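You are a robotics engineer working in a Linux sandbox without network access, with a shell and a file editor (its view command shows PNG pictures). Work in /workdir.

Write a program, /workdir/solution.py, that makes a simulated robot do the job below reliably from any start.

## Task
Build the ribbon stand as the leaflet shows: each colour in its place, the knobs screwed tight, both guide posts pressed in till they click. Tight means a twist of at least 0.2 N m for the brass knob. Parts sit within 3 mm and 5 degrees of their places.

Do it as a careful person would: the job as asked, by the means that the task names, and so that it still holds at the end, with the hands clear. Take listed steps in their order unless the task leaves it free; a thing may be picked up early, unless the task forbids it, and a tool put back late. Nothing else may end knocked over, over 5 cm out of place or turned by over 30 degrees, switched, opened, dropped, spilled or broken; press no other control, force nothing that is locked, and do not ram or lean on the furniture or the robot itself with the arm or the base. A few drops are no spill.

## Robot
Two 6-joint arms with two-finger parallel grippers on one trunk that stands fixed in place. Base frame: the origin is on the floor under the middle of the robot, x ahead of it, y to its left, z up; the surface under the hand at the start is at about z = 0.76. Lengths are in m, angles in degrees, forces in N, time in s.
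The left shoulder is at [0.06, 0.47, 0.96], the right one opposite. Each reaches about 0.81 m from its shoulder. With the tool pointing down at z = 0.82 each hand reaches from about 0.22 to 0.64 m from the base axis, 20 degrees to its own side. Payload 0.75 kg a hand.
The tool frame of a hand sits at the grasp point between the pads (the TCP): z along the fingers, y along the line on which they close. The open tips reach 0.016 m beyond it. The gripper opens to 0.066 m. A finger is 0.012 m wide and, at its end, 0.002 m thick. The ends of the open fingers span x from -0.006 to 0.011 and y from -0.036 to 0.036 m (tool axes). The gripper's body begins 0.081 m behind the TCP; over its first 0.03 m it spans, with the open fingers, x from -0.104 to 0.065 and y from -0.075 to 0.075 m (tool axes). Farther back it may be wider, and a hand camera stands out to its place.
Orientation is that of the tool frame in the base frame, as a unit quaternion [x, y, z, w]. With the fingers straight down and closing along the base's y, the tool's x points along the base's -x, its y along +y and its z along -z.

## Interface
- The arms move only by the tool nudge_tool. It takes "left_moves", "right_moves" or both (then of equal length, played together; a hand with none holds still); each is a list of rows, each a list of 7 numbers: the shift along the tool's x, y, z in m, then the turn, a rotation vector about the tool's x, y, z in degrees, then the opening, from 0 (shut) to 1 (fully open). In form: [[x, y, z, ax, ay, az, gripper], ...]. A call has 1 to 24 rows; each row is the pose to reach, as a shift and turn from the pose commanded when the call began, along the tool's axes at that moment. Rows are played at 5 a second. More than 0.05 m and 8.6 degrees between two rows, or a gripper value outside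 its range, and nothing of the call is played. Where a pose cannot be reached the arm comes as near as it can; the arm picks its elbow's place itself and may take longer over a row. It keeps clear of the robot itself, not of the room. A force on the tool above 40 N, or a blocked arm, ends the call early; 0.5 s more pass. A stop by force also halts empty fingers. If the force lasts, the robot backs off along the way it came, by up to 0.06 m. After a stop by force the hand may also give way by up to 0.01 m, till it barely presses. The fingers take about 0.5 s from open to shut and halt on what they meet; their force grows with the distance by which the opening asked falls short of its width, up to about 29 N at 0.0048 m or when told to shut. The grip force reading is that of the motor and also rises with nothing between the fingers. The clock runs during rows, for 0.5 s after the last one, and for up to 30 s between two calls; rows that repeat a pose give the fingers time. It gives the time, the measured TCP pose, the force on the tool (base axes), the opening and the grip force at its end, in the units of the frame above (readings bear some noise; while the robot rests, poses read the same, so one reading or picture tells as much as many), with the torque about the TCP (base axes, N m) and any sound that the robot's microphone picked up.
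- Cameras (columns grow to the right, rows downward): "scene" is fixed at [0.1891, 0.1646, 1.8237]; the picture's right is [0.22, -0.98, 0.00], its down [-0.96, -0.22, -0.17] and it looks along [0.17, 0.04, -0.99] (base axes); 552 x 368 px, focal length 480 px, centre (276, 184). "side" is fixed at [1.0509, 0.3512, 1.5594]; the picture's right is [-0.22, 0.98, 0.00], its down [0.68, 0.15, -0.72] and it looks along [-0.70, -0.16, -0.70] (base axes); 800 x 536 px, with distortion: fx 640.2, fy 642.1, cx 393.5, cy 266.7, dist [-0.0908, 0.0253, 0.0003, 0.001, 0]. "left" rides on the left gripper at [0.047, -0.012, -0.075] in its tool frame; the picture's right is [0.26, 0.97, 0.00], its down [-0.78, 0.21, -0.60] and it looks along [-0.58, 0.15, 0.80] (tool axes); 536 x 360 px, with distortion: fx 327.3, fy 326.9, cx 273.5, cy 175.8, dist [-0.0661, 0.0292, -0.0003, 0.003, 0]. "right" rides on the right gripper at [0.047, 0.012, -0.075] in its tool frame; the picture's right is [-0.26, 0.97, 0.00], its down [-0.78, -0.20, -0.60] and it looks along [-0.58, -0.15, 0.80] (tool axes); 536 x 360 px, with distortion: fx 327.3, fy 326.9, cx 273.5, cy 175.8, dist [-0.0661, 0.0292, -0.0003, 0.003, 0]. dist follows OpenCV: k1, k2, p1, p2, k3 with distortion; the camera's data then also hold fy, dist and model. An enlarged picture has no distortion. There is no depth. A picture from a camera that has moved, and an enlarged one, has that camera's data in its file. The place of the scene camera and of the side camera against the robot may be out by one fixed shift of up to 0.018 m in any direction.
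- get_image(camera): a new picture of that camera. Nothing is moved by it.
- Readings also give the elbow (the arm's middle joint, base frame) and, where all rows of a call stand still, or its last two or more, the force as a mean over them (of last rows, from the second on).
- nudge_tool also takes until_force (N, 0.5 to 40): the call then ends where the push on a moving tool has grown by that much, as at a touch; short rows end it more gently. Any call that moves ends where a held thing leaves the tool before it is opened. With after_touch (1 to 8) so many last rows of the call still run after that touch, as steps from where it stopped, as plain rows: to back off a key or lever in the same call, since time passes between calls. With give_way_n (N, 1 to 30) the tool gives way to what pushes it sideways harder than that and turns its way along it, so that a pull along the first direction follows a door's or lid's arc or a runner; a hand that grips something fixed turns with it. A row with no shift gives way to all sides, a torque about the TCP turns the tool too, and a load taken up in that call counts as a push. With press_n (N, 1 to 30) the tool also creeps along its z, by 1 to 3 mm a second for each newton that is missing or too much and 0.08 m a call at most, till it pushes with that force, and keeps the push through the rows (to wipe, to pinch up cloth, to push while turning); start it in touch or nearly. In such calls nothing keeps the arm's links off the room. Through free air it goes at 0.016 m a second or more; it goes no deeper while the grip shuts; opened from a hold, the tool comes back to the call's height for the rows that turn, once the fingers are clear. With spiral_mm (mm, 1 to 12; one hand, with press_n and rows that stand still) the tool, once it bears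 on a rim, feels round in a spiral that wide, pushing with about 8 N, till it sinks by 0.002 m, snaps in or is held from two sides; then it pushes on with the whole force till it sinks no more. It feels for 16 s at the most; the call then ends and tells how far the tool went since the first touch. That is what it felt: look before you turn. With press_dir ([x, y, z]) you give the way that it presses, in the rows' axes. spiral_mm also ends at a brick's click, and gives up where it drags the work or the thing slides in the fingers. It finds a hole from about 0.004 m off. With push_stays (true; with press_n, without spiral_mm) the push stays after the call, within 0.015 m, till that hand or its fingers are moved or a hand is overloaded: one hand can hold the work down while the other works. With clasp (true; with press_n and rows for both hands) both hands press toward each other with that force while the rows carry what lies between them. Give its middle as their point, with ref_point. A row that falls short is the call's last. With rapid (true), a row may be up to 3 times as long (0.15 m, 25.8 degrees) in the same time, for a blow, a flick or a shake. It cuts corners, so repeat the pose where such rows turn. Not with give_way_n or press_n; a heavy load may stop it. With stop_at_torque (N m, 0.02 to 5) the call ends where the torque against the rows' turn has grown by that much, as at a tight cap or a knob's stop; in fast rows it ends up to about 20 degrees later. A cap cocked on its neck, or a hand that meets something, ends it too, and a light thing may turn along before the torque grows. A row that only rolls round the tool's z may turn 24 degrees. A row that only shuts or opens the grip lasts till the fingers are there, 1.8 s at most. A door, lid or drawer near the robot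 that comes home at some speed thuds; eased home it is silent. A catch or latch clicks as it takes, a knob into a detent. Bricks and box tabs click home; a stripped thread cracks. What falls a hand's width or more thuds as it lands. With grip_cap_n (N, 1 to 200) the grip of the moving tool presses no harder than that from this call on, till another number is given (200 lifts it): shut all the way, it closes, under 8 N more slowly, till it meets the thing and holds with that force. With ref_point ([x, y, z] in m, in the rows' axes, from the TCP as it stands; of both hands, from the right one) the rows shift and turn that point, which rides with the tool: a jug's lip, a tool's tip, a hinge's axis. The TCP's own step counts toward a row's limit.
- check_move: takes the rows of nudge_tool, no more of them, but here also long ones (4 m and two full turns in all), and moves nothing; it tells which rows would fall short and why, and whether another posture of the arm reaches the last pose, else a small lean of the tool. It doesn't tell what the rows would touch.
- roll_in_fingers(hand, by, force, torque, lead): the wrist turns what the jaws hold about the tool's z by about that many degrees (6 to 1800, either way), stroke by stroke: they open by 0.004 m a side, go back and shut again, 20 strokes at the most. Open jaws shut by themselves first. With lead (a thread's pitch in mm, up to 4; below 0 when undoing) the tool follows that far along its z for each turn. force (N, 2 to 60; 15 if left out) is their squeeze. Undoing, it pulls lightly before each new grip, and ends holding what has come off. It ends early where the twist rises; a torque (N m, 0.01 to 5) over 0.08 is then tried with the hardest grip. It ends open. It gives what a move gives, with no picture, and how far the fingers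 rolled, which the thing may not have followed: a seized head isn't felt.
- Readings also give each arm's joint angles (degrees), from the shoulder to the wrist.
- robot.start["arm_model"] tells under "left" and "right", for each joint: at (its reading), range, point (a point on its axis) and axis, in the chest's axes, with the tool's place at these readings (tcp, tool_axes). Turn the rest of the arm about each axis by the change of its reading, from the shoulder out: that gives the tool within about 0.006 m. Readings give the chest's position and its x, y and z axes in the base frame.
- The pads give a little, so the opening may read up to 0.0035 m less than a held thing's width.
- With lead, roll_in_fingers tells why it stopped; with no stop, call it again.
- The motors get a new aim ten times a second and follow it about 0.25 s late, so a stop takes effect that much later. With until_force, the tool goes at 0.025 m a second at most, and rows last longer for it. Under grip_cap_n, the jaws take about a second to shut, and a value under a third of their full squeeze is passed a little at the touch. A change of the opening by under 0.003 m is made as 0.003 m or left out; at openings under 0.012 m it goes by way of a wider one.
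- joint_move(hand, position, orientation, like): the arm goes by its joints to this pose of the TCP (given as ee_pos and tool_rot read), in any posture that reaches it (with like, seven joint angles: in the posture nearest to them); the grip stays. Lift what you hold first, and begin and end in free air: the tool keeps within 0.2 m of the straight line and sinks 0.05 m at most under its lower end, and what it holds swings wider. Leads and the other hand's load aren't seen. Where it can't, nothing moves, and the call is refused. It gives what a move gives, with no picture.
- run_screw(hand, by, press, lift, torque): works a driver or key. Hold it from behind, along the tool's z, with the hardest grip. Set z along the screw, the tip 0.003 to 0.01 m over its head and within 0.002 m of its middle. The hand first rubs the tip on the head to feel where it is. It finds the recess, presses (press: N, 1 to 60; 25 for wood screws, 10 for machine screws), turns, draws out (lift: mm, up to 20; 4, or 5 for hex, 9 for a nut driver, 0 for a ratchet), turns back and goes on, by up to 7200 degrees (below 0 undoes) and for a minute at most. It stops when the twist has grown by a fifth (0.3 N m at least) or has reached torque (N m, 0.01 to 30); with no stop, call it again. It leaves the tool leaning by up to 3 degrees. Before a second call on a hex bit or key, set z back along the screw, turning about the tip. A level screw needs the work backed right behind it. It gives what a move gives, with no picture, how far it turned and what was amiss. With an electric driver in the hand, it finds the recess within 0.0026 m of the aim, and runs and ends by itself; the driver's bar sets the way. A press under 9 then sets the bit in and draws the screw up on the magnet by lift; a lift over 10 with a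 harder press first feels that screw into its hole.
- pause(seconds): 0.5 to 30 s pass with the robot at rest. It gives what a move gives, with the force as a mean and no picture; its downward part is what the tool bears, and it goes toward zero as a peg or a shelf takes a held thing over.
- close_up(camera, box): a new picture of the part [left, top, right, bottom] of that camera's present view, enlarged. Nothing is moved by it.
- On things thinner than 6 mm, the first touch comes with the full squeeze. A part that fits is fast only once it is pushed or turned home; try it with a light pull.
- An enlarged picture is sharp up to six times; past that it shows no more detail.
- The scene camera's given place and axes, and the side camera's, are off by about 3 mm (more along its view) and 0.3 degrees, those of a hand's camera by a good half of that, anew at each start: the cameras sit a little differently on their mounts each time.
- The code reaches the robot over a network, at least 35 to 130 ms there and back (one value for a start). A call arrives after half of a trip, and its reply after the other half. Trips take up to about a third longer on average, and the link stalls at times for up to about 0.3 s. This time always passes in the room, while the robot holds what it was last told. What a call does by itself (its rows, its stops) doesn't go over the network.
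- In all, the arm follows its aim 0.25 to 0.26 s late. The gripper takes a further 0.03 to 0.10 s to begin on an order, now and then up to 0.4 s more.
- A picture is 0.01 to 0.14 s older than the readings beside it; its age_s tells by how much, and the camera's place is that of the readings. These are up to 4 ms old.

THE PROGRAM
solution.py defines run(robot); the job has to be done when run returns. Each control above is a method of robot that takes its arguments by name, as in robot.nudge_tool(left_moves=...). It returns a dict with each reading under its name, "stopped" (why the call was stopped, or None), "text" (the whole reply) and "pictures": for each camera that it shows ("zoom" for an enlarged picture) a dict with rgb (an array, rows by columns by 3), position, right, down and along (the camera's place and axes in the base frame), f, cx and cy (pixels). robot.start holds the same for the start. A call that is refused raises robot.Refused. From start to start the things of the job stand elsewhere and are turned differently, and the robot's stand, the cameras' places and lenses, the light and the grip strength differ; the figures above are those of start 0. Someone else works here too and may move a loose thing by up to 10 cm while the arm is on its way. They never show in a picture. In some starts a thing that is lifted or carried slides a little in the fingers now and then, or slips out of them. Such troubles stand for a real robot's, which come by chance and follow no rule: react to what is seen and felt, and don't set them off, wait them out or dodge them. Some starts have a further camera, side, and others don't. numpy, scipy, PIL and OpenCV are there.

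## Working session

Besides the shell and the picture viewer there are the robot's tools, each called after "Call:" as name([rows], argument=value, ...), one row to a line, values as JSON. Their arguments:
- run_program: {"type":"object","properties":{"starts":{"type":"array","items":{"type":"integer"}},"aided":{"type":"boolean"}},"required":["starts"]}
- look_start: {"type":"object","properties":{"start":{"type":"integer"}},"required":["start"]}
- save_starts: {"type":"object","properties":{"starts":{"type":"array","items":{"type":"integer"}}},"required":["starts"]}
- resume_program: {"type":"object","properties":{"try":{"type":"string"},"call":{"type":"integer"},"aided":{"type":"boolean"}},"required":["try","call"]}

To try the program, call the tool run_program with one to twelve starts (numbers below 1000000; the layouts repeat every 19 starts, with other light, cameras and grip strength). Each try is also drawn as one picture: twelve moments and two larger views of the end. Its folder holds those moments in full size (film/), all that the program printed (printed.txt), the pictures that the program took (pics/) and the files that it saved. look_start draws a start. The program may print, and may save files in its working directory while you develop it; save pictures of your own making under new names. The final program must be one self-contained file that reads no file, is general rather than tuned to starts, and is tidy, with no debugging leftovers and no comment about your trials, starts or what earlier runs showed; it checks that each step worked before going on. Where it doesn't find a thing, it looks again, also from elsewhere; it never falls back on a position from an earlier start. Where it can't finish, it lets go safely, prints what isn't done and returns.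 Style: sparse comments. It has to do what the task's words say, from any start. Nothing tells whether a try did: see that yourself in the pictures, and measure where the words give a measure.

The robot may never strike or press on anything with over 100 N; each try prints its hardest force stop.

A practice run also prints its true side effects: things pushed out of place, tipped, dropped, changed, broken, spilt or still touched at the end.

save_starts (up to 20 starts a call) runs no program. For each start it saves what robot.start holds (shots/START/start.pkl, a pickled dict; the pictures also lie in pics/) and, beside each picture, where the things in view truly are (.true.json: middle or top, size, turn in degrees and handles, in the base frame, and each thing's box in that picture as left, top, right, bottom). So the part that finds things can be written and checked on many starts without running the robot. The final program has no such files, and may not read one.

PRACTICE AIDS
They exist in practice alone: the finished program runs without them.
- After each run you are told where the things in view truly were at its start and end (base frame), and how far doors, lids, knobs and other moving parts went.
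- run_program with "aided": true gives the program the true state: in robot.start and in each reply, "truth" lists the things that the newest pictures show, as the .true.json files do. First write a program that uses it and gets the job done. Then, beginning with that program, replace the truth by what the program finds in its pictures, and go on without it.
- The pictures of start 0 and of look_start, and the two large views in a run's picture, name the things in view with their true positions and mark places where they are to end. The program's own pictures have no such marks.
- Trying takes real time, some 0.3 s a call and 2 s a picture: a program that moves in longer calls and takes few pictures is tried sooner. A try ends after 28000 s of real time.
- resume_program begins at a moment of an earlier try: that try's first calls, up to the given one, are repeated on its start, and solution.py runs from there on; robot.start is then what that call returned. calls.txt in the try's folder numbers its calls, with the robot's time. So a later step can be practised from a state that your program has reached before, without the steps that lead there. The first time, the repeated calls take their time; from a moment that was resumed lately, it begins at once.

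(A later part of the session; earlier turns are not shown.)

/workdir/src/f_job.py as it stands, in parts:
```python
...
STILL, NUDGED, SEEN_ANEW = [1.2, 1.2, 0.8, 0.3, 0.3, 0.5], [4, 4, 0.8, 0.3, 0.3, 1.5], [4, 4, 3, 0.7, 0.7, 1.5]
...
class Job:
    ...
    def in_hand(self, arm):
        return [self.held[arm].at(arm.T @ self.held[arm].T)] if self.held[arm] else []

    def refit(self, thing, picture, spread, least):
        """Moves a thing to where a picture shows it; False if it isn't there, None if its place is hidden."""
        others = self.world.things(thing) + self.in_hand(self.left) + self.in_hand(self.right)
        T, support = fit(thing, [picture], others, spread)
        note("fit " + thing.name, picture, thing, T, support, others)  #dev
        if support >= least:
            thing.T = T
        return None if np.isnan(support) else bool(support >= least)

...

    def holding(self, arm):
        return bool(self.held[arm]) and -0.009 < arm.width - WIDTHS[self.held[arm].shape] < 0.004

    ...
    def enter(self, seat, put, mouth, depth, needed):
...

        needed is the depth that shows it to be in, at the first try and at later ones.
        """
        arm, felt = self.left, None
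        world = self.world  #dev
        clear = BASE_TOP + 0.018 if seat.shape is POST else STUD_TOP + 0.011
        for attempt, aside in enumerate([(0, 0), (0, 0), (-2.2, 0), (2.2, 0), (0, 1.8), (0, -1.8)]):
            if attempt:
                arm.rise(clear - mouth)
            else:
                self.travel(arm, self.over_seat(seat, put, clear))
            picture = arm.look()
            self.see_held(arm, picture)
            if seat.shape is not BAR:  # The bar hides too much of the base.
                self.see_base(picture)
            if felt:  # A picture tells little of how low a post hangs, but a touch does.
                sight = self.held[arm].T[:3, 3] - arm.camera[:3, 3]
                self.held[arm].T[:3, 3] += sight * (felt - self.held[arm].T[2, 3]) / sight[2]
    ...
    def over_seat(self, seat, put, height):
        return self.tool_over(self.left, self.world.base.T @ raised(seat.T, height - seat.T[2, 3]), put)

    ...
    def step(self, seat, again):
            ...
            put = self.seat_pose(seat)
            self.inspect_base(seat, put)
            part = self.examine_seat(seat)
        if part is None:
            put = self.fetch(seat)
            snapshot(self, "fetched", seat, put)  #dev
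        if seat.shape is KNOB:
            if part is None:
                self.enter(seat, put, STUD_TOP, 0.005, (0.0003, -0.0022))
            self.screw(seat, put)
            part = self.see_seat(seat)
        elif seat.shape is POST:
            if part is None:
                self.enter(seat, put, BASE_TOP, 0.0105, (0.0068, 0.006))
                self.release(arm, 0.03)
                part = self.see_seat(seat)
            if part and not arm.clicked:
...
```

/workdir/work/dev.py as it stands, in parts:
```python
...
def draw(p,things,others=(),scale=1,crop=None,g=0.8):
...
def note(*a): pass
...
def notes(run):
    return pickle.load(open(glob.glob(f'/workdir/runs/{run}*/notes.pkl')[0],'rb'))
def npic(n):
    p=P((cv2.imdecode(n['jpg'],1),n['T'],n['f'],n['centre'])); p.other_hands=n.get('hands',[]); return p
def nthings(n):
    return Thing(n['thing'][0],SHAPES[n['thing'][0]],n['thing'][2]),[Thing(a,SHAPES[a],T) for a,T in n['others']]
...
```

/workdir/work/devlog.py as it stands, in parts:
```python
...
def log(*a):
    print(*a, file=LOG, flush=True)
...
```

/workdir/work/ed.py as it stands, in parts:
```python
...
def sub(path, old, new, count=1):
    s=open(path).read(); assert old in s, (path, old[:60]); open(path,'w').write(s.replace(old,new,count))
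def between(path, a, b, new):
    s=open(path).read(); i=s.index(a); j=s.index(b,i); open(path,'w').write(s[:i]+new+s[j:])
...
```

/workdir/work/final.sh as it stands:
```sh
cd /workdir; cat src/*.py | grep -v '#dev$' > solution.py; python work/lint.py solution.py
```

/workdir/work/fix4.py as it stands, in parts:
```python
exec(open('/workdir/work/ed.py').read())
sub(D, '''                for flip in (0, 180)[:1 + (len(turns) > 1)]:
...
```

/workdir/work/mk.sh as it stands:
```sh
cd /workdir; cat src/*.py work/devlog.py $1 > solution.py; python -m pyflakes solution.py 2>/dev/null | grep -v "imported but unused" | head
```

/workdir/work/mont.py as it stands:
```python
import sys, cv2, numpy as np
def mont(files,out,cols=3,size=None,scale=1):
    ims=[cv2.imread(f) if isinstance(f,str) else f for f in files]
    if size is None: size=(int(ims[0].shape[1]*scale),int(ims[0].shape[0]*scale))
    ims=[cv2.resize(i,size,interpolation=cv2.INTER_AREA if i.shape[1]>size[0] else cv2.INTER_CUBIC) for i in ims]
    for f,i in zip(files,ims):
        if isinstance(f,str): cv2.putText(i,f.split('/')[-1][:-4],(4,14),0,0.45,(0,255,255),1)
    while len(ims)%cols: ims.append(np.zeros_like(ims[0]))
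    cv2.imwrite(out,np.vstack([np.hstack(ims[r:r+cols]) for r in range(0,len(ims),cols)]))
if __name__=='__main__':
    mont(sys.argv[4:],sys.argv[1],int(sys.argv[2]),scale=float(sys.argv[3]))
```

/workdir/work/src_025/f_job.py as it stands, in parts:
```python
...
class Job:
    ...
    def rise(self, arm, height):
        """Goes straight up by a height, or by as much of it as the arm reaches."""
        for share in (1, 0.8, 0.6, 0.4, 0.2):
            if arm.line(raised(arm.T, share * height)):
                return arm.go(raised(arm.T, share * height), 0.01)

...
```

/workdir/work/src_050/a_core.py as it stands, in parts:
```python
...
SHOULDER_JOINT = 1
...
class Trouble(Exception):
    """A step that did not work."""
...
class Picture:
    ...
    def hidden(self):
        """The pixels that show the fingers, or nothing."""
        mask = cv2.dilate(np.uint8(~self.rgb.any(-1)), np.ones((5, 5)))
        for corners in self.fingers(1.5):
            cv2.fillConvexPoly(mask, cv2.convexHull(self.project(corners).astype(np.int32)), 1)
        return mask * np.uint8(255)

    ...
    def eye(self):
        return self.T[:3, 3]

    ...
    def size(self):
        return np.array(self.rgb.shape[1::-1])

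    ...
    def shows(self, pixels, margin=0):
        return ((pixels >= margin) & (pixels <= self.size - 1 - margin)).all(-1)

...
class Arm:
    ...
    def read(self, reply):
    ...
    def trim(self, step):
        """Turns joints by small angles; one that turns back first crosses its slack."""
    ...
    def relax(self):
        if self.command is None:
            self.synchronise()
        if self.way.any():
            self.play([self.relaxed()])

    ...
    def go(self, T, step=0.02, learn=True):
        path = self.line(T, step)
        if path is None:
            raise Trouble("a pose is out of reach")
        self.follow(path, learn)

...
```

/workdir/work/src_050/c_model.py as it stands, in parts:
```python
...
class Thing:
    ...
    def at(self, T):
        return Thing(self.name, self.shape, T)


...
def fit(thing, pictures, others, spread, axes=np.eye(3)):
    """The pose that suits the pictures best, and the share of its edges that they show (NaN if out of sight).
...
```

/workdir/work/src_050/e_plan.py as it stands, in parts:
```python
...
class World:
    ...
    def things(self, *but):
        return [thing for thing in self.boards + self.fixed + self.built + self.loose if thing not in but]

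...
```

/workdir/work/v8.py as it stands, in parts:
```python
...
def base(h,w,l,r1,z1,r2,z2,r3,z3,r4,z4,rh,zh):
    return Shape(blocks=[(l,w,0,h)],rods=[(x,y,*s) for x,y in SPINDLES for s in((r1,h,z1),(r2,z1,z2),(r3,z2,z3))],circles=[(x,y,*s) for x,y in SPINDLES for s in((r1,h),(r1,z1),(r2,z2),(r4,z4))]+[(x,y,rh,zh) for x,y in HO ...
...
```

```bash
cd /workdir && sed -n 150,543p src/a_core.py
```

```text
    def hidden(self):
        """The pixels that show the fingers, or nothing."""
        mask = cv2.dilate(np.uint8(~self.rgb.any(-1)), np.ones((5, 5)))
        for corners in self.fingers(1.5):
            cv2.fillConvexPoly(mask, cv2.convexHull(self.project(corners).astype(np.int32)), 1)
        return mask * np.uint8(255)

    def finger_faces(self):
        return [ConvexHull(corners).equations for corners in self.fingers(0)]

    def screened(self, points):
        """Whether a finger lies between the eye and each point."""
        result = np.zeros(len(points), bool)
        for faces in self.finger_faces:
            start, end = (ends @ faces[:, :3].T + faces[:, 3] for ends in (points, self.eye))
            share = start / (start - end + 1e-12)
            result |= np.where(start > end, share, 0).max(1) < np.where(start > end, 1, share).min(1)
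        return result

    @property
    def eye(self):
        return self.T[:3, 3]

    @property
    def size(self):
        return np.array(self.rgb.shape[1::-1])

    def project(self, points):
        local = (np.asarray(points, float) - self.eye) @ self.T[:3, :3]
        return self.f * local[..., :2] / np.maximum(local[..., 2:], 1e-4) + self.centre

    def local_rays(self, pixels):
        xy = (np.asarray(pixels, float) - self.centre) / self.f
        return np.concatenate([xy, np.ones_like(xy[..., :1])], -1)

    def on_level(self, pixels, z):
        rays = self.local_rays(pixels) @ self.T[:3, :3].T
        return self.eye + rays * (z - self.eye[2]) / np.minimum(rays[..., 2:], -0.05)

    def shows(self, pixels, margin=0):
        return ((pixels >= margin) & (pixels <= self.size - 1 - margin)).all(-1)

    def sample(self, pixels, image=None):
        pixels = np.asarray(pixels, np.float32)
        return cv2.remap(self.rgb if image is None else image, pixels[..., 0], pixels[..., 1], cv2.INTER_LINEAR)


class Plan:
    """A picture redrawn as seen from straight above, true to scale at one height."""

    def __init__(self, picture, z, area, step):
        self.z, self.step = z, step
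        self.origin = np.array([area[0], area[2]])
        x, y = np.meshgrid(np.arange(area[0], area[1], step), np.arange(area[2], area[3], step))
        self.points = np.stack([x, y, np.full_like(x, z)], -1)
        self.pixels = picture.project(self.points)
        self.rgb = picture.sample(self.pixels)
        self.valid = picture.shows(self.pixels) & self.rgb.any(-1)

    def place(self, pixels):
        xy = self.origin + self.step * np.asarray(pixels, float)
        return np.concatenate([xy, np.full_like(xy[..., :1], self.z)], -1)


# ---------------------------------------------------------------- arms

class Arm:
    """One arm. Poses and joint angles are the true ones, that is the readings plus the calibration."""
    JOINTS = [0, 1, 3, 4, 5, 6]
    FULL = 0.066
    STIFFNESS = np.array([3, 4.6, 4, 0.6, 0.65, 0.17])  # N m a degree

    def __init__(self, robot, name):
        self.robot, self.name = robot, name
        model = robot.start["arm_model"][name]
        chest = np.array(robot.start["chest position"])
        self.points = np.array(model["point"])[self.JOINTS] + chest
        self.axes = unit(np.array(model["axis"])[self.JOINTS])
        self.at = np.array(model["at"])[self.JOINTS]
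        self.limits = np.array(model["range"])[self.JOINTS]
        self.tool = pose(squared(np.array(model["tool_axes"]).T), np.array(model["tcp"]) + chest)
        self.shoulder = self.points[1]
        self.side = 1 if name == "left" else -1
        self.hand = np.sign(self.axes[5] @ self.tool[:3, 2])
        self.camera = pose(turn(UP, 90 - 15 * self.side) @ turn([1, 0, 0], -36.6),
                           [0.0472, -0.0125 * self.side, -0.0754])
        self.offset, self.shift, self.mount = np.zeros(6), np.zeros(3), np.eye(4)
        # How far each joint rests from its command after a move down and after a move up its scale.
        self.lag = np.array([[0.22, 2.2, 0.75, 0.3, 0.25, 0.3], [-0.22, 0.3, 0.05, -0.3, -0.25, -0.3]])
        self.command, self.way = None, np.zeros(6)
        self.opening = self.FULL
        self.sounds = ""
        self.read(robot.start)

    def chain(self, q):
        T, origins, axes = np.eye(4), [], []
        for point, axis, change in zip(self.points, self.axes, np.radians(q - self.at)):
            origins.append(T[:3, :3] @ point + T[:3, 3])
            axes.append(T[:3, :3] @ axis)
            R = rot(axis * change)
            T = T @ pose(R, point - R @ point)
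        T = T @ self.tool
        return T, np.vstack([np.cross(axes, T[:3, 3] - origins).T, np.array(axes).T])

    def forward(self, q):
        return shifted(self.chain(q)[0], self.shift)

    def converge(self, T, q):
        for _ in range(40):
            now, jacobian = self.chain(q)
            error = np.r_[T[:3, 3] - now[:3, 3], rotvec(T[:3, :3] @ now[:3, :3].T)]
            if np.abs(error).max() < 1e-6:
                return q
            step = np.linalg.solve(jacobian.T @ jacobian + 1e-7 * np.eye(6), jacobian.T @ error)
            q = q + np.degrees(step) * min(1, 0.4 / np.abs(step).max())
        return None

    def stretch(self, T):
        """The wrist's distance from the shoulder, as a share of the most that it can be."""
        wrist = apply(T @ inverse(self.tool), self.points[4])
        length = np.linalg.norm(np.diff(self.points[[1, 2, 4]], axis=0), axis=1).sum()
        return np.linalg.norm(wrist - self.shoulder) / length

    def solve(self, T, seed=None):
        """Joint angles for a pose, or None where it is out of reach."""
        if self.stretch(T) > 0.997:
            return None
        fresh = seed is None
        if fresh:
            way = bearing(T[:3, 3] - 0.2 * T[:3, 2] - self.shoulder)
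            sense = np.sign(self.axes[0, 2])
            upright = swing(T[:3, 2], -UP) @ T[:3, :3]
            seed = np.array([sense * way, 10, 90, 0, 80 - 45 * T[:3, 2] @ heading(way),
                             sense * wrap(way - bearing(-upright[:, 0]))])
        q = self.converge(shifted(T, -self.shift), seed)
        if q is None:
            return None
        if fresh:
            q[5] = wrap(q[5])
        read = q - self.offset
        inside = (read > self.limits[:, 0] + 4).all() and (read < self.limits[:, 1] - 4).all()
        return q if inside and q[2] > 18 else None

    def read(self, reply):
        x, y, z, w = unit(reply[self.name + "_tool_rot"])
        R = rot(unit([x, y, z]) * 2 * np.arctan2(np.linalg.norm([x, y, z]), w))
        rough = np.array(reply[self.name + "_joint angles"])[self.JOINTS]
        self.given = pose(R, reply[self.name + "_ee_pos"])
        jacobian = self.chain(rough)[1]
        now = self.chain(rough)[0]
        error = np.r_[self.given[:3, 3] - now[:3, 3], rotvec(R @ now[:3, :3].T)]
        weight = np.r_[[1e4] * 3, [1e3] * 3]
        rows = np.vstack([jacobian * weight[:, None], 500 * np.eye(6)])
        self.reading = rough + np.degrees(np.linalg.lstsq(rows, np.r_[error * weight, np.zeros(6)], rcond=None)[0])
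        self.width = reply[self.name + "_width"]
        self.force = np.array(reply[self.name + "_contact_force"])
        self.sounds += str(reply.get("heard") or "")
        self.reply = reply
        return reply

    @property
    def q(self):
        return self.reading + self.offset

    @property
    def T(self):
        return self.forward(self.q)

    def wait(self, seconds=0.5):
        return self.read(self.robot.pause(seconds=seconds))

    def synchronise(self):
        """Sets the command anew where the arm stands, after a call that has changed it by itself."""
        command = self.reading - self.lag.mean(0)
        T = self.chain(command)[0]
        vector = rotvec(T[:3, :3])
        half = np.linalg.norm(vector) / 2
        with contextlib.suppress(self.robot.Refused):
            self.read(self.robot.joint_move(
                hand=self.name, position=T[:3, 3].tolist(), like=np.insert(command, 2, 0).tolist(),
                orientation=np.r_[unit(vector) * np.sin(half), np.cos(half)].tolist()))
        self.command, self.way = command, np.zeros(6)

    def play(self, commands):
        """Sends joint commands as rows, split where a step would be too long."""
        dense, last = [], self.command
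        for command in commands:
            for count in itertools.count(int(np.abs(command - last).max() / 10) + 1):
                steps = np.linspace(last, command, count + 1)
                poses = [self.chain(q)[0] for q in steps]
                if (np.array([gap(A, B) for A, B in zip(poses, poses[1:])]) < [0.045, 8]).all():
                    break
            dense += list(steps[1:])
            last = command
        for first in range(0, len(dense), 24):
            part = dense[first:first + 24]
            back = inverse(self.chain(self.command)[0])
            rows = [[*D[:3, 3], *np.degrees(rotvec(D[:3, :3])), self.opening / self.FULL]
                    for D in (back @ self.chain(command)[0] for command in part)]
            reply = self.read(self.robot.nudge_tool(**{self.name + "_moves": np.round(rows, 7).tolist()}))
            self.command = part[-1].copy()
            played(self)  #dev
            if reply["stopped"] or "out of reach" in reply["text"]:
                self.command = None
                raise Trouble("the %s arm fell short: %s" % (self.name, reply["stopped"] or "out of reach"))

    def follow(self, path, learn=True):
        """Goes through true joint angles, taking up each joint's friction ahead of its way."""
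        if self.command is None:
            self.synchronise()
        here, commands = self.q, []
        ahead = self.command - self.reading
        travel = np.zeros(6)
        for q in path:
            step = q - here
            moving = np.abs(step) > 0.025
            travel = np.where(moving, np.where(step * travel > 0, travel, 0) + step, travel)
            ahead = np.where(moving, -np.where(step > 0, self.lag[1], self.lag[0]), ahead)
            commands.append(q - self.offset + ahead)
            here = np.where(moving, q, here)
        self.way = np.where(travel != 0, np.sign(travel), self.way)
        self.play(commands + commands[-1:])
        if learn:
            for j in np.nonzero(np.abs(travel) > 0.6)[0]:
                side = int(travel[j] > 0)
                change = np.clip(self.reading[j] - self.command[j] - self.lag[side, j], -1, 1)
                self.lag[side, j] += 0.7 * change
                self.lag[1 - side, j] += 0.3 * change * (j == SHOULDER_JOINT)
                learned(self, j, side, travel[j])  #dev

    def trim(self, step):
        """Turns joints by small angles; one that turns back first crosses its slack."""
        moving = np.abs(step) > 0.03
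        back = moving & (step * self.way <= 0)
        slack = -np.where(step > 0, self.lag[1], self.lag[0]) - (self.command - self.reading)
        command = self.relaxed(~moving & (np.arange(6) < 3)) + step * moving + 0.75 * slack * back
        self.way = np.where(moving, np.sign(step), self.way)
        self.play([command] * 2)

    def relaxed(self, joints=True):
        """The command with these joints in the middle of their slack, so that they do not creep on."""
        loaded = joints & (self.way != 0)
        self.way[loaded] = 0
        return np.where(loaded, self.reading - self.lag.mean(0), self.command)

    def relax(self):
        if self.command is None:
            self.synchronise()
        if self.way.any():
            self.play([self.relaxed()])

    def slopes(self, point):
        """How far a point of the tool moves for a degree of each joint."""
        now, jacobian = self.chain(self.q)
        return np.radians(jacobian[:3] + np.cross(jacobian[3:].T, now[:3, :3] @ point).T)

    def arc(self, point):
        """The way that a point of the tool goes for each unit that the shoulder alone raises it."""
        slope = self.slopes(point)[:, SHOULDER_JOINT]
        return slope / slope[2]

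    def settle(self, T, point, tolerance=0.00045, twist=2.0):
        """Trims the wrist, which steps finest, till the shoulder can lower a point to where a pose has it."""
        for attempt in range(12):
            now = self.T
            miss = apply(T, point) - apply(now, point)
            error = (miss - self.arc(point) * miss[2])[:2]
            askew = np.degrees(rotvec(T[:3, :3] @ now[:3, :3].T) @ now[:3, 2])
            ease = 1 + attempt / 9
            if np.linalg.norm(error) < tolerance * ease and abs(askew) < twist * ease:
                break
            if np.linalg.norm(error) > 0.005:
                self.go(shifted(T, -self.arc(point) * miss[2]), learn=False)
                continue
            rows = np.vstack([self.slopes(point)[:2], 0.002 * now[:3, 2] @ self.chain(self.q)[1][3:], 5e-5 * np.eye(6)])
            wanted = np.r_[error * (np.abs(error) > tolerance / 3), 0.002 * askew, np.zeros(6)]
            step = np.linalg.lstsq(rows[:, 3:], wanted, rcond=None)[0]
            step[2] *= abs(step[2]) > 0.7 * twist
            self.trim(np.r_[0, 0, 0, step])
        log("    settled", attempt, 1000 * error, "above %.1f askew %.2f" % (-1000 * miss[2], askew))  #dev

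    def sink(self, point, height):
        """Lowers a point by the shoulder alone, to a height or till it bears; returns how far it stays above."""
        j = SHOULDER_JOINT
        command = self.relaxed(np.arange(6) != j)
        command[j], self.way[j] = self.reading[j] - self.lag[1, j], 1
        for attempt in range(8):
            above = apply(self.T, point)[2] - height
            beyond = command[j] - self.reading[j] + self.lag[1, j]
            if above < 0.001 or (beyond > 0.5 and self.force[2] > 8) or beyond > 2:
                break
            command[j] += np.clip(above / -self.slopes(point)[2, j], 0.25, 0.5 if attempt else 2.5)
            self.play([command.copy()] * 2)
        log("    sunk", attempt, "above %.1f beyond %.2f" % (1000 * above, beyond), self.force)  #dev
        return apply(self.T, point)[2] - height

    def land(self, T, point, beyond=0.0, **precision):
        """Lines a point up a little above where a pose has it, then lowers it there, or some way beyond."""
        self.go(shifted(T, 0.005 * self.arc(point)), 0.007)
        self.settle(T, point, **precision)
        return self.sink(point, apply(T, point)[2] - beyond) - beyond

    def push(self, point, force):
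        """Presses a point of the tool straight down, ever harder, up to a force or till something snaps in."""
        j, command = SHOULDER_JOINT, self.command.copy()
        command[j] = max(command[j], self.reading[j] - self.lag[1, j])
        for _ in range(int(force / 2.5)):
            command = command - 3 * np.degrees(self.slopes(point)[2]) / self.STIFFNESS
            self.play([command] * 2)
            log("    push", self.force, 1000 * apply(self.T, point), self.sounds)  #dev
            if self.clicked or self.force[2] > force or np.linalg.norm(self.force) > 33:
                break
        self.way[:] = 1

    @property
    def clicked(self):
        return "snap" in self.sounds or "click" in self.sounds

    def carry(self, point, place, learn=True):
        """Takes a point of the tool to a place without turning the tool."""
        self.go(shifted(self.T, place - apply(self.T, point)), 0.01, learn)
        return apply(self.T, point) - place

    def line(self, T, step=0.02, start=None, seed=None):
        """Joint angles along the straight way to a pose, or None."""
        start, q = (self.T, self.q) if start is None else (start, seed)
        distance, degrees = gap(start, T)
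        count = int(max(distance / step, degrees / 6)) + 1
        path = []
        for k in range(count):
            q = self.solve(blend(start, T, (k + 1) / count), q)
            if q is None:
                return None
            path.append(q)
        return path

    def go(self, T, step=0.02, learn=True):
        path = self.line(T, step)
        if path is None:
            raise Trouble("a pose is out of reach")
        self.follow(path, learn)

    def shift_along(self, way):
        """Goes straight along a way, or as much of it as the arm reaches."""
        for share in (1, 0.8, 0.6, 0.4, 0.2):
            path = self.line(shifted(self.T, share * way), 0.01)
            if path:
                return self.follow(path)

    def rise(self, height):
        self.shift_along(UP * height)

    def back_off(self, distance):
        self.shift_along(-distance * self.T[:3, 2])

    def grip(self, opening):
        self.relax()
        self.opening = float(np.clip(opening, 0, self.FULL))
        self.play([self.command] * 3)

    @property
    def rolled(self):
        return self.reading[5] * self.hand

    @property
    def twist(self):
        """The torque that resists a forward roll."""
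        return -float(np.array(self.reply[self.name + "_ft_torque"]) @ self.T[:3, 2])

    def roll(self, degrees, step=23.5, **options):
        """Turns the last joint alone, about the tool's z; tells whether the torque stopped it."""
        turns = np.linspace(0, degrees, int(abs(degrees) / step) + 2)[1:]
        rows = [[0, 0, 0, 0, 0, float(a), self.opening / self.FULL] for a in turns]
        stopped = self.read(self.robot.nudge_tool(**{self.name + "_moves": rows}, **options))["stopped"]
        self.command[5] += degrees * self.hand
        self.way[5] = np.sign(degrees) * self.hand
        if stopped:
            self.command, self.way = self.reading.copy(), np.ones(6)
            if "torque" not in stopped:
                raise Trouble("the %s arm was stopped: %s" % (self.name, stopped))
        return bool(stopped)

    def camera_pose(self, picture):
        return self.forward(picture.joints + self.offset) @ self.camera @ self.mount

    def look(self):
        self.wait()
        width, height = self.robot.start["pictures"][self.name]["rgb"].shape[1::-1]
        picture = Picture(self.robot.close_up(camera=self.name, box=[0, 0, width, height])["pictures"]["zoom"])
        picture.arm, picture.joints, picture.opening = self, self.reading, self.width
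        picture.T = self.camera_pose(picture)
        return picture
```

```bash
cd /workdir && cat work/basefit.py && cat work/ed.py && cat work/show.py && grep -n "def fit" -A55 src/c_model.py
```

```text
exec(open('/workdir/work/dev.py').read())
out=[]
for d in sys.argv[1:]:
    run=os.path.basename(d); N=notes(run)
    for i,n in enumerate(N):
        if n['what']!='fit base' or not n['hands']: continue
        p=npic(n); t,o=nthings(n); t.T=n['thing'][1]
        A,a=fit(t,[p],o,STILL); B,b=fit(t,[p],o,NUDGED)
        move=lambda T: 1000*(t.at(T).middle-t.middle)@t.T[:3,:3]
        out.append((run,i,N[i-1]['what'],a,b,move(A),move(B),move(n['thing'][2])))
pickle.dump(out,open('/workdir/work/basefit_%s.pkl'%os.path.basename(sys.argv[1])[:3],'wb'))
import re
def sub(path, old, new, count=1):
    s=open(path).read(); assert old in s, (path, old[:60]); open(path,'w').write(s.replace(old,new,count))
def between(path, a, b, new):
    s=open(path).read(); i=s.index(a); j=s.index(b,i); open(path,'w').write(s[:i]+new+s[j:])
A='src/a_core.py'; B='src/b_calib.py'; C='src/c_model.py'; D='src/d_find.py'; E='src/e_plan.py'; F='src/f_job.py'
exec(open('/workdir/work/dev.py').read())
N=notes(sys.argv[1]); ims=[]
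for i in sys.argv[2:]:
    n=N[int(i)]; p=npic(n)
    if n['thing']:
        t,o=nthings(n)
        im=draw(p,[t],o,scale=536/p.size[0]) if p.size[0]<1000 else draw(p,[t],o,scale=360,crop=0.15)
    else: im=cv2.resize(gam(p.rgb),(536,360),interpolation=cv2.INTER_AREA)
    pad=np.zeros((360,536,3),np.uint8); pad[:im.shape[0],:im.shape[1]]=im[:360,:536]; im=pad
    cv2.putText(im,f"{i} {n['what']}",(4,14),0,0.5,(0,255,255),1); ims.append(im)
c=3 if len(ims)>4 else 2 if len(ims)>1 else 1
while len(ims)%c: ims.append(ims[0]*0)
cv2.imwrite('/workdir/work/a.png',np.vstack([np.hstack(ims[i:i+c]) for i in range(0,len(ims),c)]))
175:def fit(thing, pictures, others, spread, axes=np.eye(3)):
176-    """The pose that suits the pictures best, and the share of its edges that they show (NaN if out of sight).
177-
178-    spread tells how far off the thing's pose may be along and about the axes, in mm and degrees.
179-    """
180-    root = np.kron(np.eye(2), axes) * np.maximum(spread, 0.01)
181-    stiffness, first = np.linalg.inv(root @ root.T), thing
182-    random = np.random.default_rng(0)
183-
184-    def moved(thing, move):
185-        R = rot(np.radians(move[3:]))
186-        return thing.at(pose(R, thing.middle + move[:3] / 1000 - R @ thing.middle) @ thing.T)
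187-
188-    def home(thing):
189-        return np.r_[1000 * (first.middle - thing.middle), np.degrees(rotvec(first.T[:3, :3] @ thing.T[:3, :3].T))]
190-
191-    reach = min(2.5 * max(*spread[:3], 12 * thing.shape.radius * max(spread[3:])) + 1.5, 16)
192-    evidence, trials = Evidence(thing, pictures, others, reach), []
193-    guesses = random.normal(size=(int(150 * reach), 6)) @ root.T
194-    scores = np.concatenate([evidence.support(part, 0.9) for part in np.array_split(guesses, int(reach))])
195-    for guess in [np.zeros(6), *guesses[np.argsort(-scores)[:int(reach / 2) + 2]]]:
196-        trial = moved(thing, evidence.settle(guess, [1.0, 0.6], stiffness, np.zeros(6)))
197-        if any(np.abs(home(trial) - home(other)).max() < 0.7 for _, other, _ in trials):
198-            continue
199-        for blurs in ([0.7, 0.5], [0.35, 0.25]):
200-            close = Evidence(trial, pictures, others, 2.5)
201-            move = close.settle(np.zeros(6), blurs, stiffness, home(trial))
202-            trial = moved(trial, move)
203-        support = close.support(move) if close.count >= 25 else np.nan
204-        trials.append((support - 0.004 * home(trial) @ stiffness @ home(trial), trial, support))
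205-    _, best, support = max(trials, key=lambda trial: np.nan_to_num(trial[0], nan=-9))
206-    return best.T, support
207-
208-
209-def right_way_round(post, pictures, others):
210-    """The pose of a post, turned end for end if its peg shows at the other end: the rest looks alike both ways."""
211-    def showing(T):
212-        evidence = Evidence(Thing("peg", PEG, T), pictures, [*others, Thing("body", POST_BODY, post.T)], 2.5)
213-        return (evidence.support(np.zeros(6), 0.5) - 0.3) * evidence.count
214-
215-    flipped = post.T @ pose(turn([1, 0, 0], 180), UP * 0.0673)
216-    log("    peg %.1f %.1f" % (showing(post.T), showing(flipped)))  #dev
217-    return flipped if showing(flipped) > showing(post.T) + 2 else post.T
```

```bash
cd /workdir && ls runs | tail -30 && cat work/devlog.py && grep -n "^ *72 \|#72\|\[72\]" runs/048_start2007/log.txt | head
```

```text
048_start2012
048_start2013
049_start2014
049_start2016
049_start2017
049_start2019
049_start2020
049_start2021
049_start2023
049_start2024
049_start2025
049_start2026
049_start2028
049_start2029
050_start123457
050_start2015
050_start2018
050_start2022
050_start2027
050_start2030
050_start2031
050_start2032
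050_start31415
050_start50008
050_start777777
050_start900001
051_start123457
051_start2032
052_start2032
053_start2032


import pickle, time, traceback, os, re, io
np.set_printoptions(precision=2, suppress=True, linewidth=170)
LOG = open("log.txt", "w")
NOTES = []
DATA = []
def log(*a):
    print(*a, file=LOG, flush=True)
class Counted:
    def __init__(self, robot, count=0, start=None):
        self._r, self.count, self.start, self.Refused, self.time = robot, count, start or robot.start, robot.Refused, 0
    def __getattr__(self, name):
        f = getattr(self._r, name)
        def call(**k):
            self.count += 1
            reply = f(**k)
            self.time = reply.get("time_s", self.time)
            if name not in ("close_up", "get_image"):
                odd = [l for l in reply.get("text", "").split("\n") if l.strip() and not re.match(r"(left_|right_|time_s|chest |left joints|right joints)", l)]
                keys = {k: v for k, v in reply.items() if not re.match(r"(left_|right_|time_s|chest |text|pictures|stopped|truth|left joints|right joints)", k)}
                if odd or keys:
                    log("  HEARD", self.count, reply.get("time_s"), [l[:150] for l in odd], keys)
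            return reply
        return call
VERBOSE = [False]
def heard(arm, reply):
    pass
LEARN = []
def learned(arm, j, side, travel):
    LEARN.append((arm.name, j, side, travel, arm.reading, arm.reading[j] - arm.command[j]))
def played(arm):
    if arm.command is not None:
        DATA.append((arm.name, arm.robot.count, arm.robot.time, arm.reading, arm.command, arm.force, arm.reply[arm.name + "_ft_torque"], arm.T, arm.lag.copy()))
        if VERBOSE[0]: log("      ", arm.robot.count, "q", arm.reading, "lag", arm.reading - arm.command, "F", arm.force, np.round(1000 * arm.T[:3, 3], 1), "w %.1f" % (1000 * arm.width))
def note(what, picture, thing, T, support, others, arm=None):
    new = thing.at(T)
    R = arm.T[:3, :3] if arm else np.eye(3)
    d = (new.middle - thing.middle) @ R * 1000
    a = np.degrees(rotvec(T[:3, :3] @ thing.T[:3, :3].T)) @ R
    extra = ""
    if arm:
        G = inverse(arm.T) @ T
        extra = "G %s %s w %.1f" % (np.round(G[:3, 3] * 1000, 1), np.round(G[:3, 2], 3), arm.width * 1000)
    log("  #%d" % len(NOTES), what, "%.2f" % support, np.round(d, 1), np.round(a, 1), extra)
    NOTES.append(dict(what=what, jpg=cv2.imencode(".jpg", picture.rgb, [1, 93])[1], T=picture.T, f=picture.f, centre=picture.centre,
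                      hands=([(picture.arm.forward(picture.joints + picture.arm.offset), picture.opening)] if picture.arm else []) + picture.other_hands, thing=(thing.name, thing.T, T), others=[(o.name, o.T) for o in others]))
def keep(what, picture):
    log("  #%d" % len(NOTES), what)
    NOTES.append(dict(what=what, jpg=cv2.imencode(".jpg", picture.rgb, [1, 90])[1], T=picture.T, f=picture.f, centre=picture.centre, hands=[], thing=None, others=[]))
def finish():
    log("CPU", time.process_time())
    pickle.dump(NOTES, open("notes.pkl", "wb"))
    pickle.dump((DATA, LEARN), open("data.pkl", "wb"))
def named():
    G = globals()
    table = {n: v for n, v in G.items() if isinstance(v, Shape) or (isinstance(v, type) and n in ("Job", "Arm", "World", "Thing", "Hold", "Overhead", "Picture"))}
    table.update({"step%d" % k: s for k, s in enumerate(STEPS)})
    return table
def snapshot(job, label, *extra):
    table = {id(v): n for n, v in named().items()}
    table[id(job.robot)] = "robot"; table[id(job.reference)] = "reference"
    class P(pickle.Pickler):
        def persistent_id(self, o):
            return table.get(id(o))
        def reducer_override(self, o):
            if id(type(o)) in table:
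                d = {k: v for k, v in o.__dict__.items() if k not in ("smooth", "finger_faces", "hidden")}
                if "finder" in d: d["finder"] = None
                if "reply" in d: d["reply"] = {k: v for k, v in d["reply"].items() if k != "pictures"}
                return object.__new__, (type(o),), d
            return NotImplemented
    if not os.path.exists("ref.pkl"):
        r = job.reference
        pickle.dump(dict(start=job.robot.start, jpg=cv2.imencode(".jpg", r.rgb, [1, 97])[1], d={k: getattr(r, k) for k in ("given", "T", "f", "centre", "arm", "joints", "opening", "other_hands")}), open("ref.pkl", "wb"))
    b = io.BytesIO(); P(b).dump((job, extra))
    open("snap%d.pkl" % job.robot.count, "wb").write(b.getvalue())
    log("  SNAP", job.robot.count, label, job.robot.time, "cpu", round(time.process_time()))
def restore(robot, run, count):
    ref = pickle.load(open("/workdir/runs/%s/ref.pkl" % run, "rb"))
    r = Picture.__new__(Picture); r.__dict__.update(ref["d"]); r.rgb = cv2.imdecode(ref["jpg"], 1)
    table = named(); table.update(robot=Counted(robot, count, ref["start"]), reference=r)
    class U(pickle.Unpickler):
        def persistent_load(self, n):
            return table[n]
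    return U(open("/workdir/runs/%s/snap%d.pkl" % (run, count), "rb")).load()
206:  #72 fit base 0.54 [ 0.5 -1.3  1.4] [-0.3 -0.2 -0.2] 
```

```bash
cd /workdir && sed -n 190,225p runs/048_start2007/log.txt; cat > work/b72.py <<'E'
exec(open('/workdir/work/dev.py').read())
N=notes('048_start2007'); n=N[72]
p=npic(n); t,o=nthings(n); t.T=n['thing'][1]
ims=[]
for s in (STILL,NUDGED,SEEN_ANEW):
    A,a=fit(t,[p],o,s); print(a,1000*(t.at(A).middle-t.middle))
    ims.append(draw(p,[t.at(A)],o,scale=536/p.size[0]*1.3))
cv2.imwrite('/workdir/work/a.png',np.hstack(ims[:2]))
E
OMP_NUM_THREADS=1 python work/b72.py
```

```text
  #66 fit white reel 0.67 [-4.3  2.4  8.6] [ 0.7  0.9 -0.1] 
  #67 fit knob nan [0. 0. 0.] [0. 0. 0.] 
  #68 fit white reel 0.72 [-0.2 -0.2  0. ] [ 0.1  0.1 -0. ] 
    settled 1 [ 0.7  -0.78] above 2.7 askew -0.59
    settled 2 [-0.55 -0.57] above 6.3 askew -0.46
    sunk 1 above -3.7 beyond -0.23 [-9.7 11.5  4.2]
  gripped 0.0531 27.8 [2.41 1.31 2.34]
  #69 held white reel 0.79 [-0.4 -0.4 -0.1] [-0.2 -2.   0.9] G [ 8.4 -0.4 15.4] [-0.67  0.   -0.74] w 53.1
  SNAP 390 fetched 659.4 cpu 52
  #70 held white reel 0.73 [-0.  -0.   0.2] [-0.  -0.1  0.1] G [ 8.3 -0.4 15.7] [-0.67  0.   -0.74] w 53.1
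  #71 fit base 0.68 [ 0.1 -0.5  0.4] [-0.  -0.1  0. ] 
    settled 6 [ 0.12 -0.06] above 5.4 askew 0.17
    sunk 2 above -0.3 beyond 0.10 [-2.2  2.2  4.4]
  entered -6.3 [-1.8  -0.52 12.29]
    lowered [ 3.58 -1.86  3.26]
    sunk 4 above 1.0 beyond 0.57 [-3.9  2.4 10. ]
  #72 fit base 0.54 [ 0.5 -1.3  1.4] [-0.3 -0.2 -0.2] 
  #73 fit white reel 0.80 [0.4 0.3 2.4] [ 0.7 -0.8  0. ] 
  seat [0.   0.43 2.41] 1.1
STEP purple reel False
  SNAP 412 step 688.9 cpu 52
  plan 0 0.1
  #74 fit base 0.72 [ 2.4  0.4 -1.9] [ 0.4  0.2 -0.4] 
  #75 fit purple reel 0.88 [-0.7  1.1  1. ] [ 0.1  0.  -0. ] 
  #76 fit blue reel 0.91 [-0.7  1.4  2.1] [ 0.  -0.9  0. ] 
  #77 fit purple reel 0.93 [-0.1  0.2  0. ] [ 0.2  0.  -0. ] 
    settled 0 [-0.23  0.51] above -0.0 askew -0.16
    settled 1 [-0.38  0.5 ] above 2.2 askew -0.03
    sunk 2 above 0.4 beyond 0.15 [-2.4  4.   3.1]
  gripped 0.0531 28.0 [-3.39 -1.76 -0.58]
  #78 held purple reel 0.92 [-0.9 -0.3 -0.5] [ 0.  -0.2  0. ] G [ 5.5 -0.2 17.6] [ 0. -0. -1.] w 53.1
  SNAP 431 fetched 714.6 cpu 53
  #79 held purple reel 0.89 [0.1 0.  3.5] [-0.1 -3.   0. ] G [ 5.2 -0.2 21.1] [ 0.06 -0.01 -1.  ] w 53.1
  #80 fit base 0.72 [-0.2  0.1 -0. ] [-0.  0.  0.] 
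    settled 11 [-0.21 -1.09] above 7.1 askew -0.15
    sunk 1 above 6.4 beyond 0.81 [-6.4  4.3  8.4]
0.5386294487820318 [ 0.46 -1.27  1.36]
0.6829008905693013 [ 3.22 -3.12  0.5 ]
0.6938114201637589 [ 2.83 -2.79  0.79]
```

```bash
cd /workdir && rm -rf work/src_053 && cp -r src work/src_053 && sed -n 222,262p src/f_job.py && python - <<'E'
exec(open('/workdir/work/ed.py').read())
between(F,'    def refit(self, thing, picture, spread, least):','    def holding(self, arm):','''    def measure(self, thing, picture, spread):
        others = self.world.things(thing) + self.in_hand(self.left) + self.in_hand(self.right)
        T, support = fit(thing, [picture], others, spread)
        note("fit " + thing.name, picture, thing, T, support, others)  #dev
        return T, support

    def refit(self, thing, picture, spread, least):
        """Moves a thing to where a picture shows it; False if it isn't there, None if its place is hidden."""
        T, support = self.measure(thing, picture, spread)
        if support >= least:
            thing.T = T
        return None if np.isnan(support) else bool(support >= least)

    def see_base(self, picture, spreads=(STILL, NUDGED)):
        """Measures the base, if it shows. It takes a clearly better fit to believe that it has moved further."""
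        T, support = self.measure(self.world.base, picture, spreads[0])
        for spread in spreads[1:]:
            moved, better = self.measure(self.world.base, picture, spread)
            if better > support + 0.04 * (support >= 0.4):
                log("    moved base", support, better)  #dev
                T, support = moved, better
        if support < 0.4:
            raise Trouble("the base is not where it was")
        if not np.isnan(support):
            self.world.base.T = T

''')
sub(F,'''                arm.rise(clear - mouth)
''','''                arm.unload()
                arm.go(self.over_seat(seat, put, clear), 0.01)
''')
sub(F,"(0.0003, -0.0022)","(-0.0015, -0.0022)")
sub(A,'''    def slopes(self, point):''','''    def unload(self):
        """Lifts the tool a little by the shoulder alone, so that it does not drag what it bears on."""
        self.relax()
        self.trim(-0.8 * np.eye(6)[SHOULDER_JOINT])

    def slopes(self, point):''')
E
grep -n "SHOULDER_JOINT =" src/*.py; grep -h -B6 -A1 "entered" runs/049_start20*/log.txt | grep "entered" | awk '{print $2}' | sort -n | uniq -c | tail -40
```

```text
    def in_hand(self, arm):
        return [self.held[arm].at(arm.T @ self.held[arm].T)] if self.held[arm] else []

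    def refit(self, thing, picture, spread, least):
        """Moves a thing to where a picture shows it; False if it isn't there, None if its place is hidden."""
        others = self.world.things(thing) + self.in_hand(self.left) + self.in_hand(self.right)
        T, support = fit(thing, [picture], others, spread)
        note("fit " + thing.name, picture, thing, T, support, others)  #dev
        if support >= least:
            thing.T = T
        return None if np.isnan(support) else bool(support >= least)

    def see_base(self, picture, spreads=(STILL, NUDGED)):
        if all(self.refit(self.world.base, picture, spread, 0.4) is False for spread in spreads):
            raise Trouble("the base is not where it was")

    def holding(self, arm):
        return bool(self.held[arm]) and -0.009 < arm.width - WIDTHS[self.held[arm].shape] < 0.004

    def see_held(self, arm, picture, spread=(1.5, 0.3, 1.5, 0.7, 1.5, 1)):
        """Measures how a thing sits in the fingers, where it may have slid."""
        held, = self.in_hand(arm)
        if not self.holding(arm):
            raise Trouble("the %s is not in the fingers" % held.name)
        spin = [0, 0, 0, 0, 0, 10 * (held.shape is KNOB)]
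        T, support = fit(held, [picture], [], np.add(spread, spin), arm.T[:3, :3])
        slid, better = fit(held, [picture], [], np.add([4, 1, 4, 2, 12, 2], spin), arm.T[:3, :3])
        if better > np.nan_to_num(support) + 0.06:
            log("    slid", support, better)  #dev
            T, support = slid, better
        note("held " + held.name, picture, held, T, support, [], arm)  #dev
        if not support > 0.4:
            raise Trouble("the %s is not seen in the fingers" % held.name)
        self.held[arm].T = inverse(arm.T) @ T

    @staticmethod
    def seated(seat, part, base):
        """A part in the base's frame if it is at a seat, else None."""
        part = part.at(inverse(base) @ part.T)
        miss = part.middle - seat.middle
src/a_core.py:15:SHOULDER_JOINT = 1
      1 -2.7
      1 -2.2
      1 -2.1
      3 -2.0
      1 -1.9
      2 -1.7
      1 -1.6
      1 -1.5
      3 -1.4
      3 -1.3
      1 -1.2
      3 -1.1
      1 -1.0
      1 -0.9
      2 -0.8
      1 -0.7
      1 -0.6
      1 -0.4
      2 -0.3
      4 -0.2
      1 -0.1
      1 -0.0
      2 0.0
      2 0.1
      1 0.2
      1 0.4
      2 0.5
      2 0.6
      2 0.7
      1 0.8
      3 0.9
      2 1.1
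      1 1.2
      4 1.4
      2 1.5
      1 1.6
      4 1.7
      1 2.5
      1 2.7
      1 2.8
```

```bash
cd /workdir && sh work/final.sh && sh work/mk.sh
```

```text
attrs never read set()
2127 lines
```

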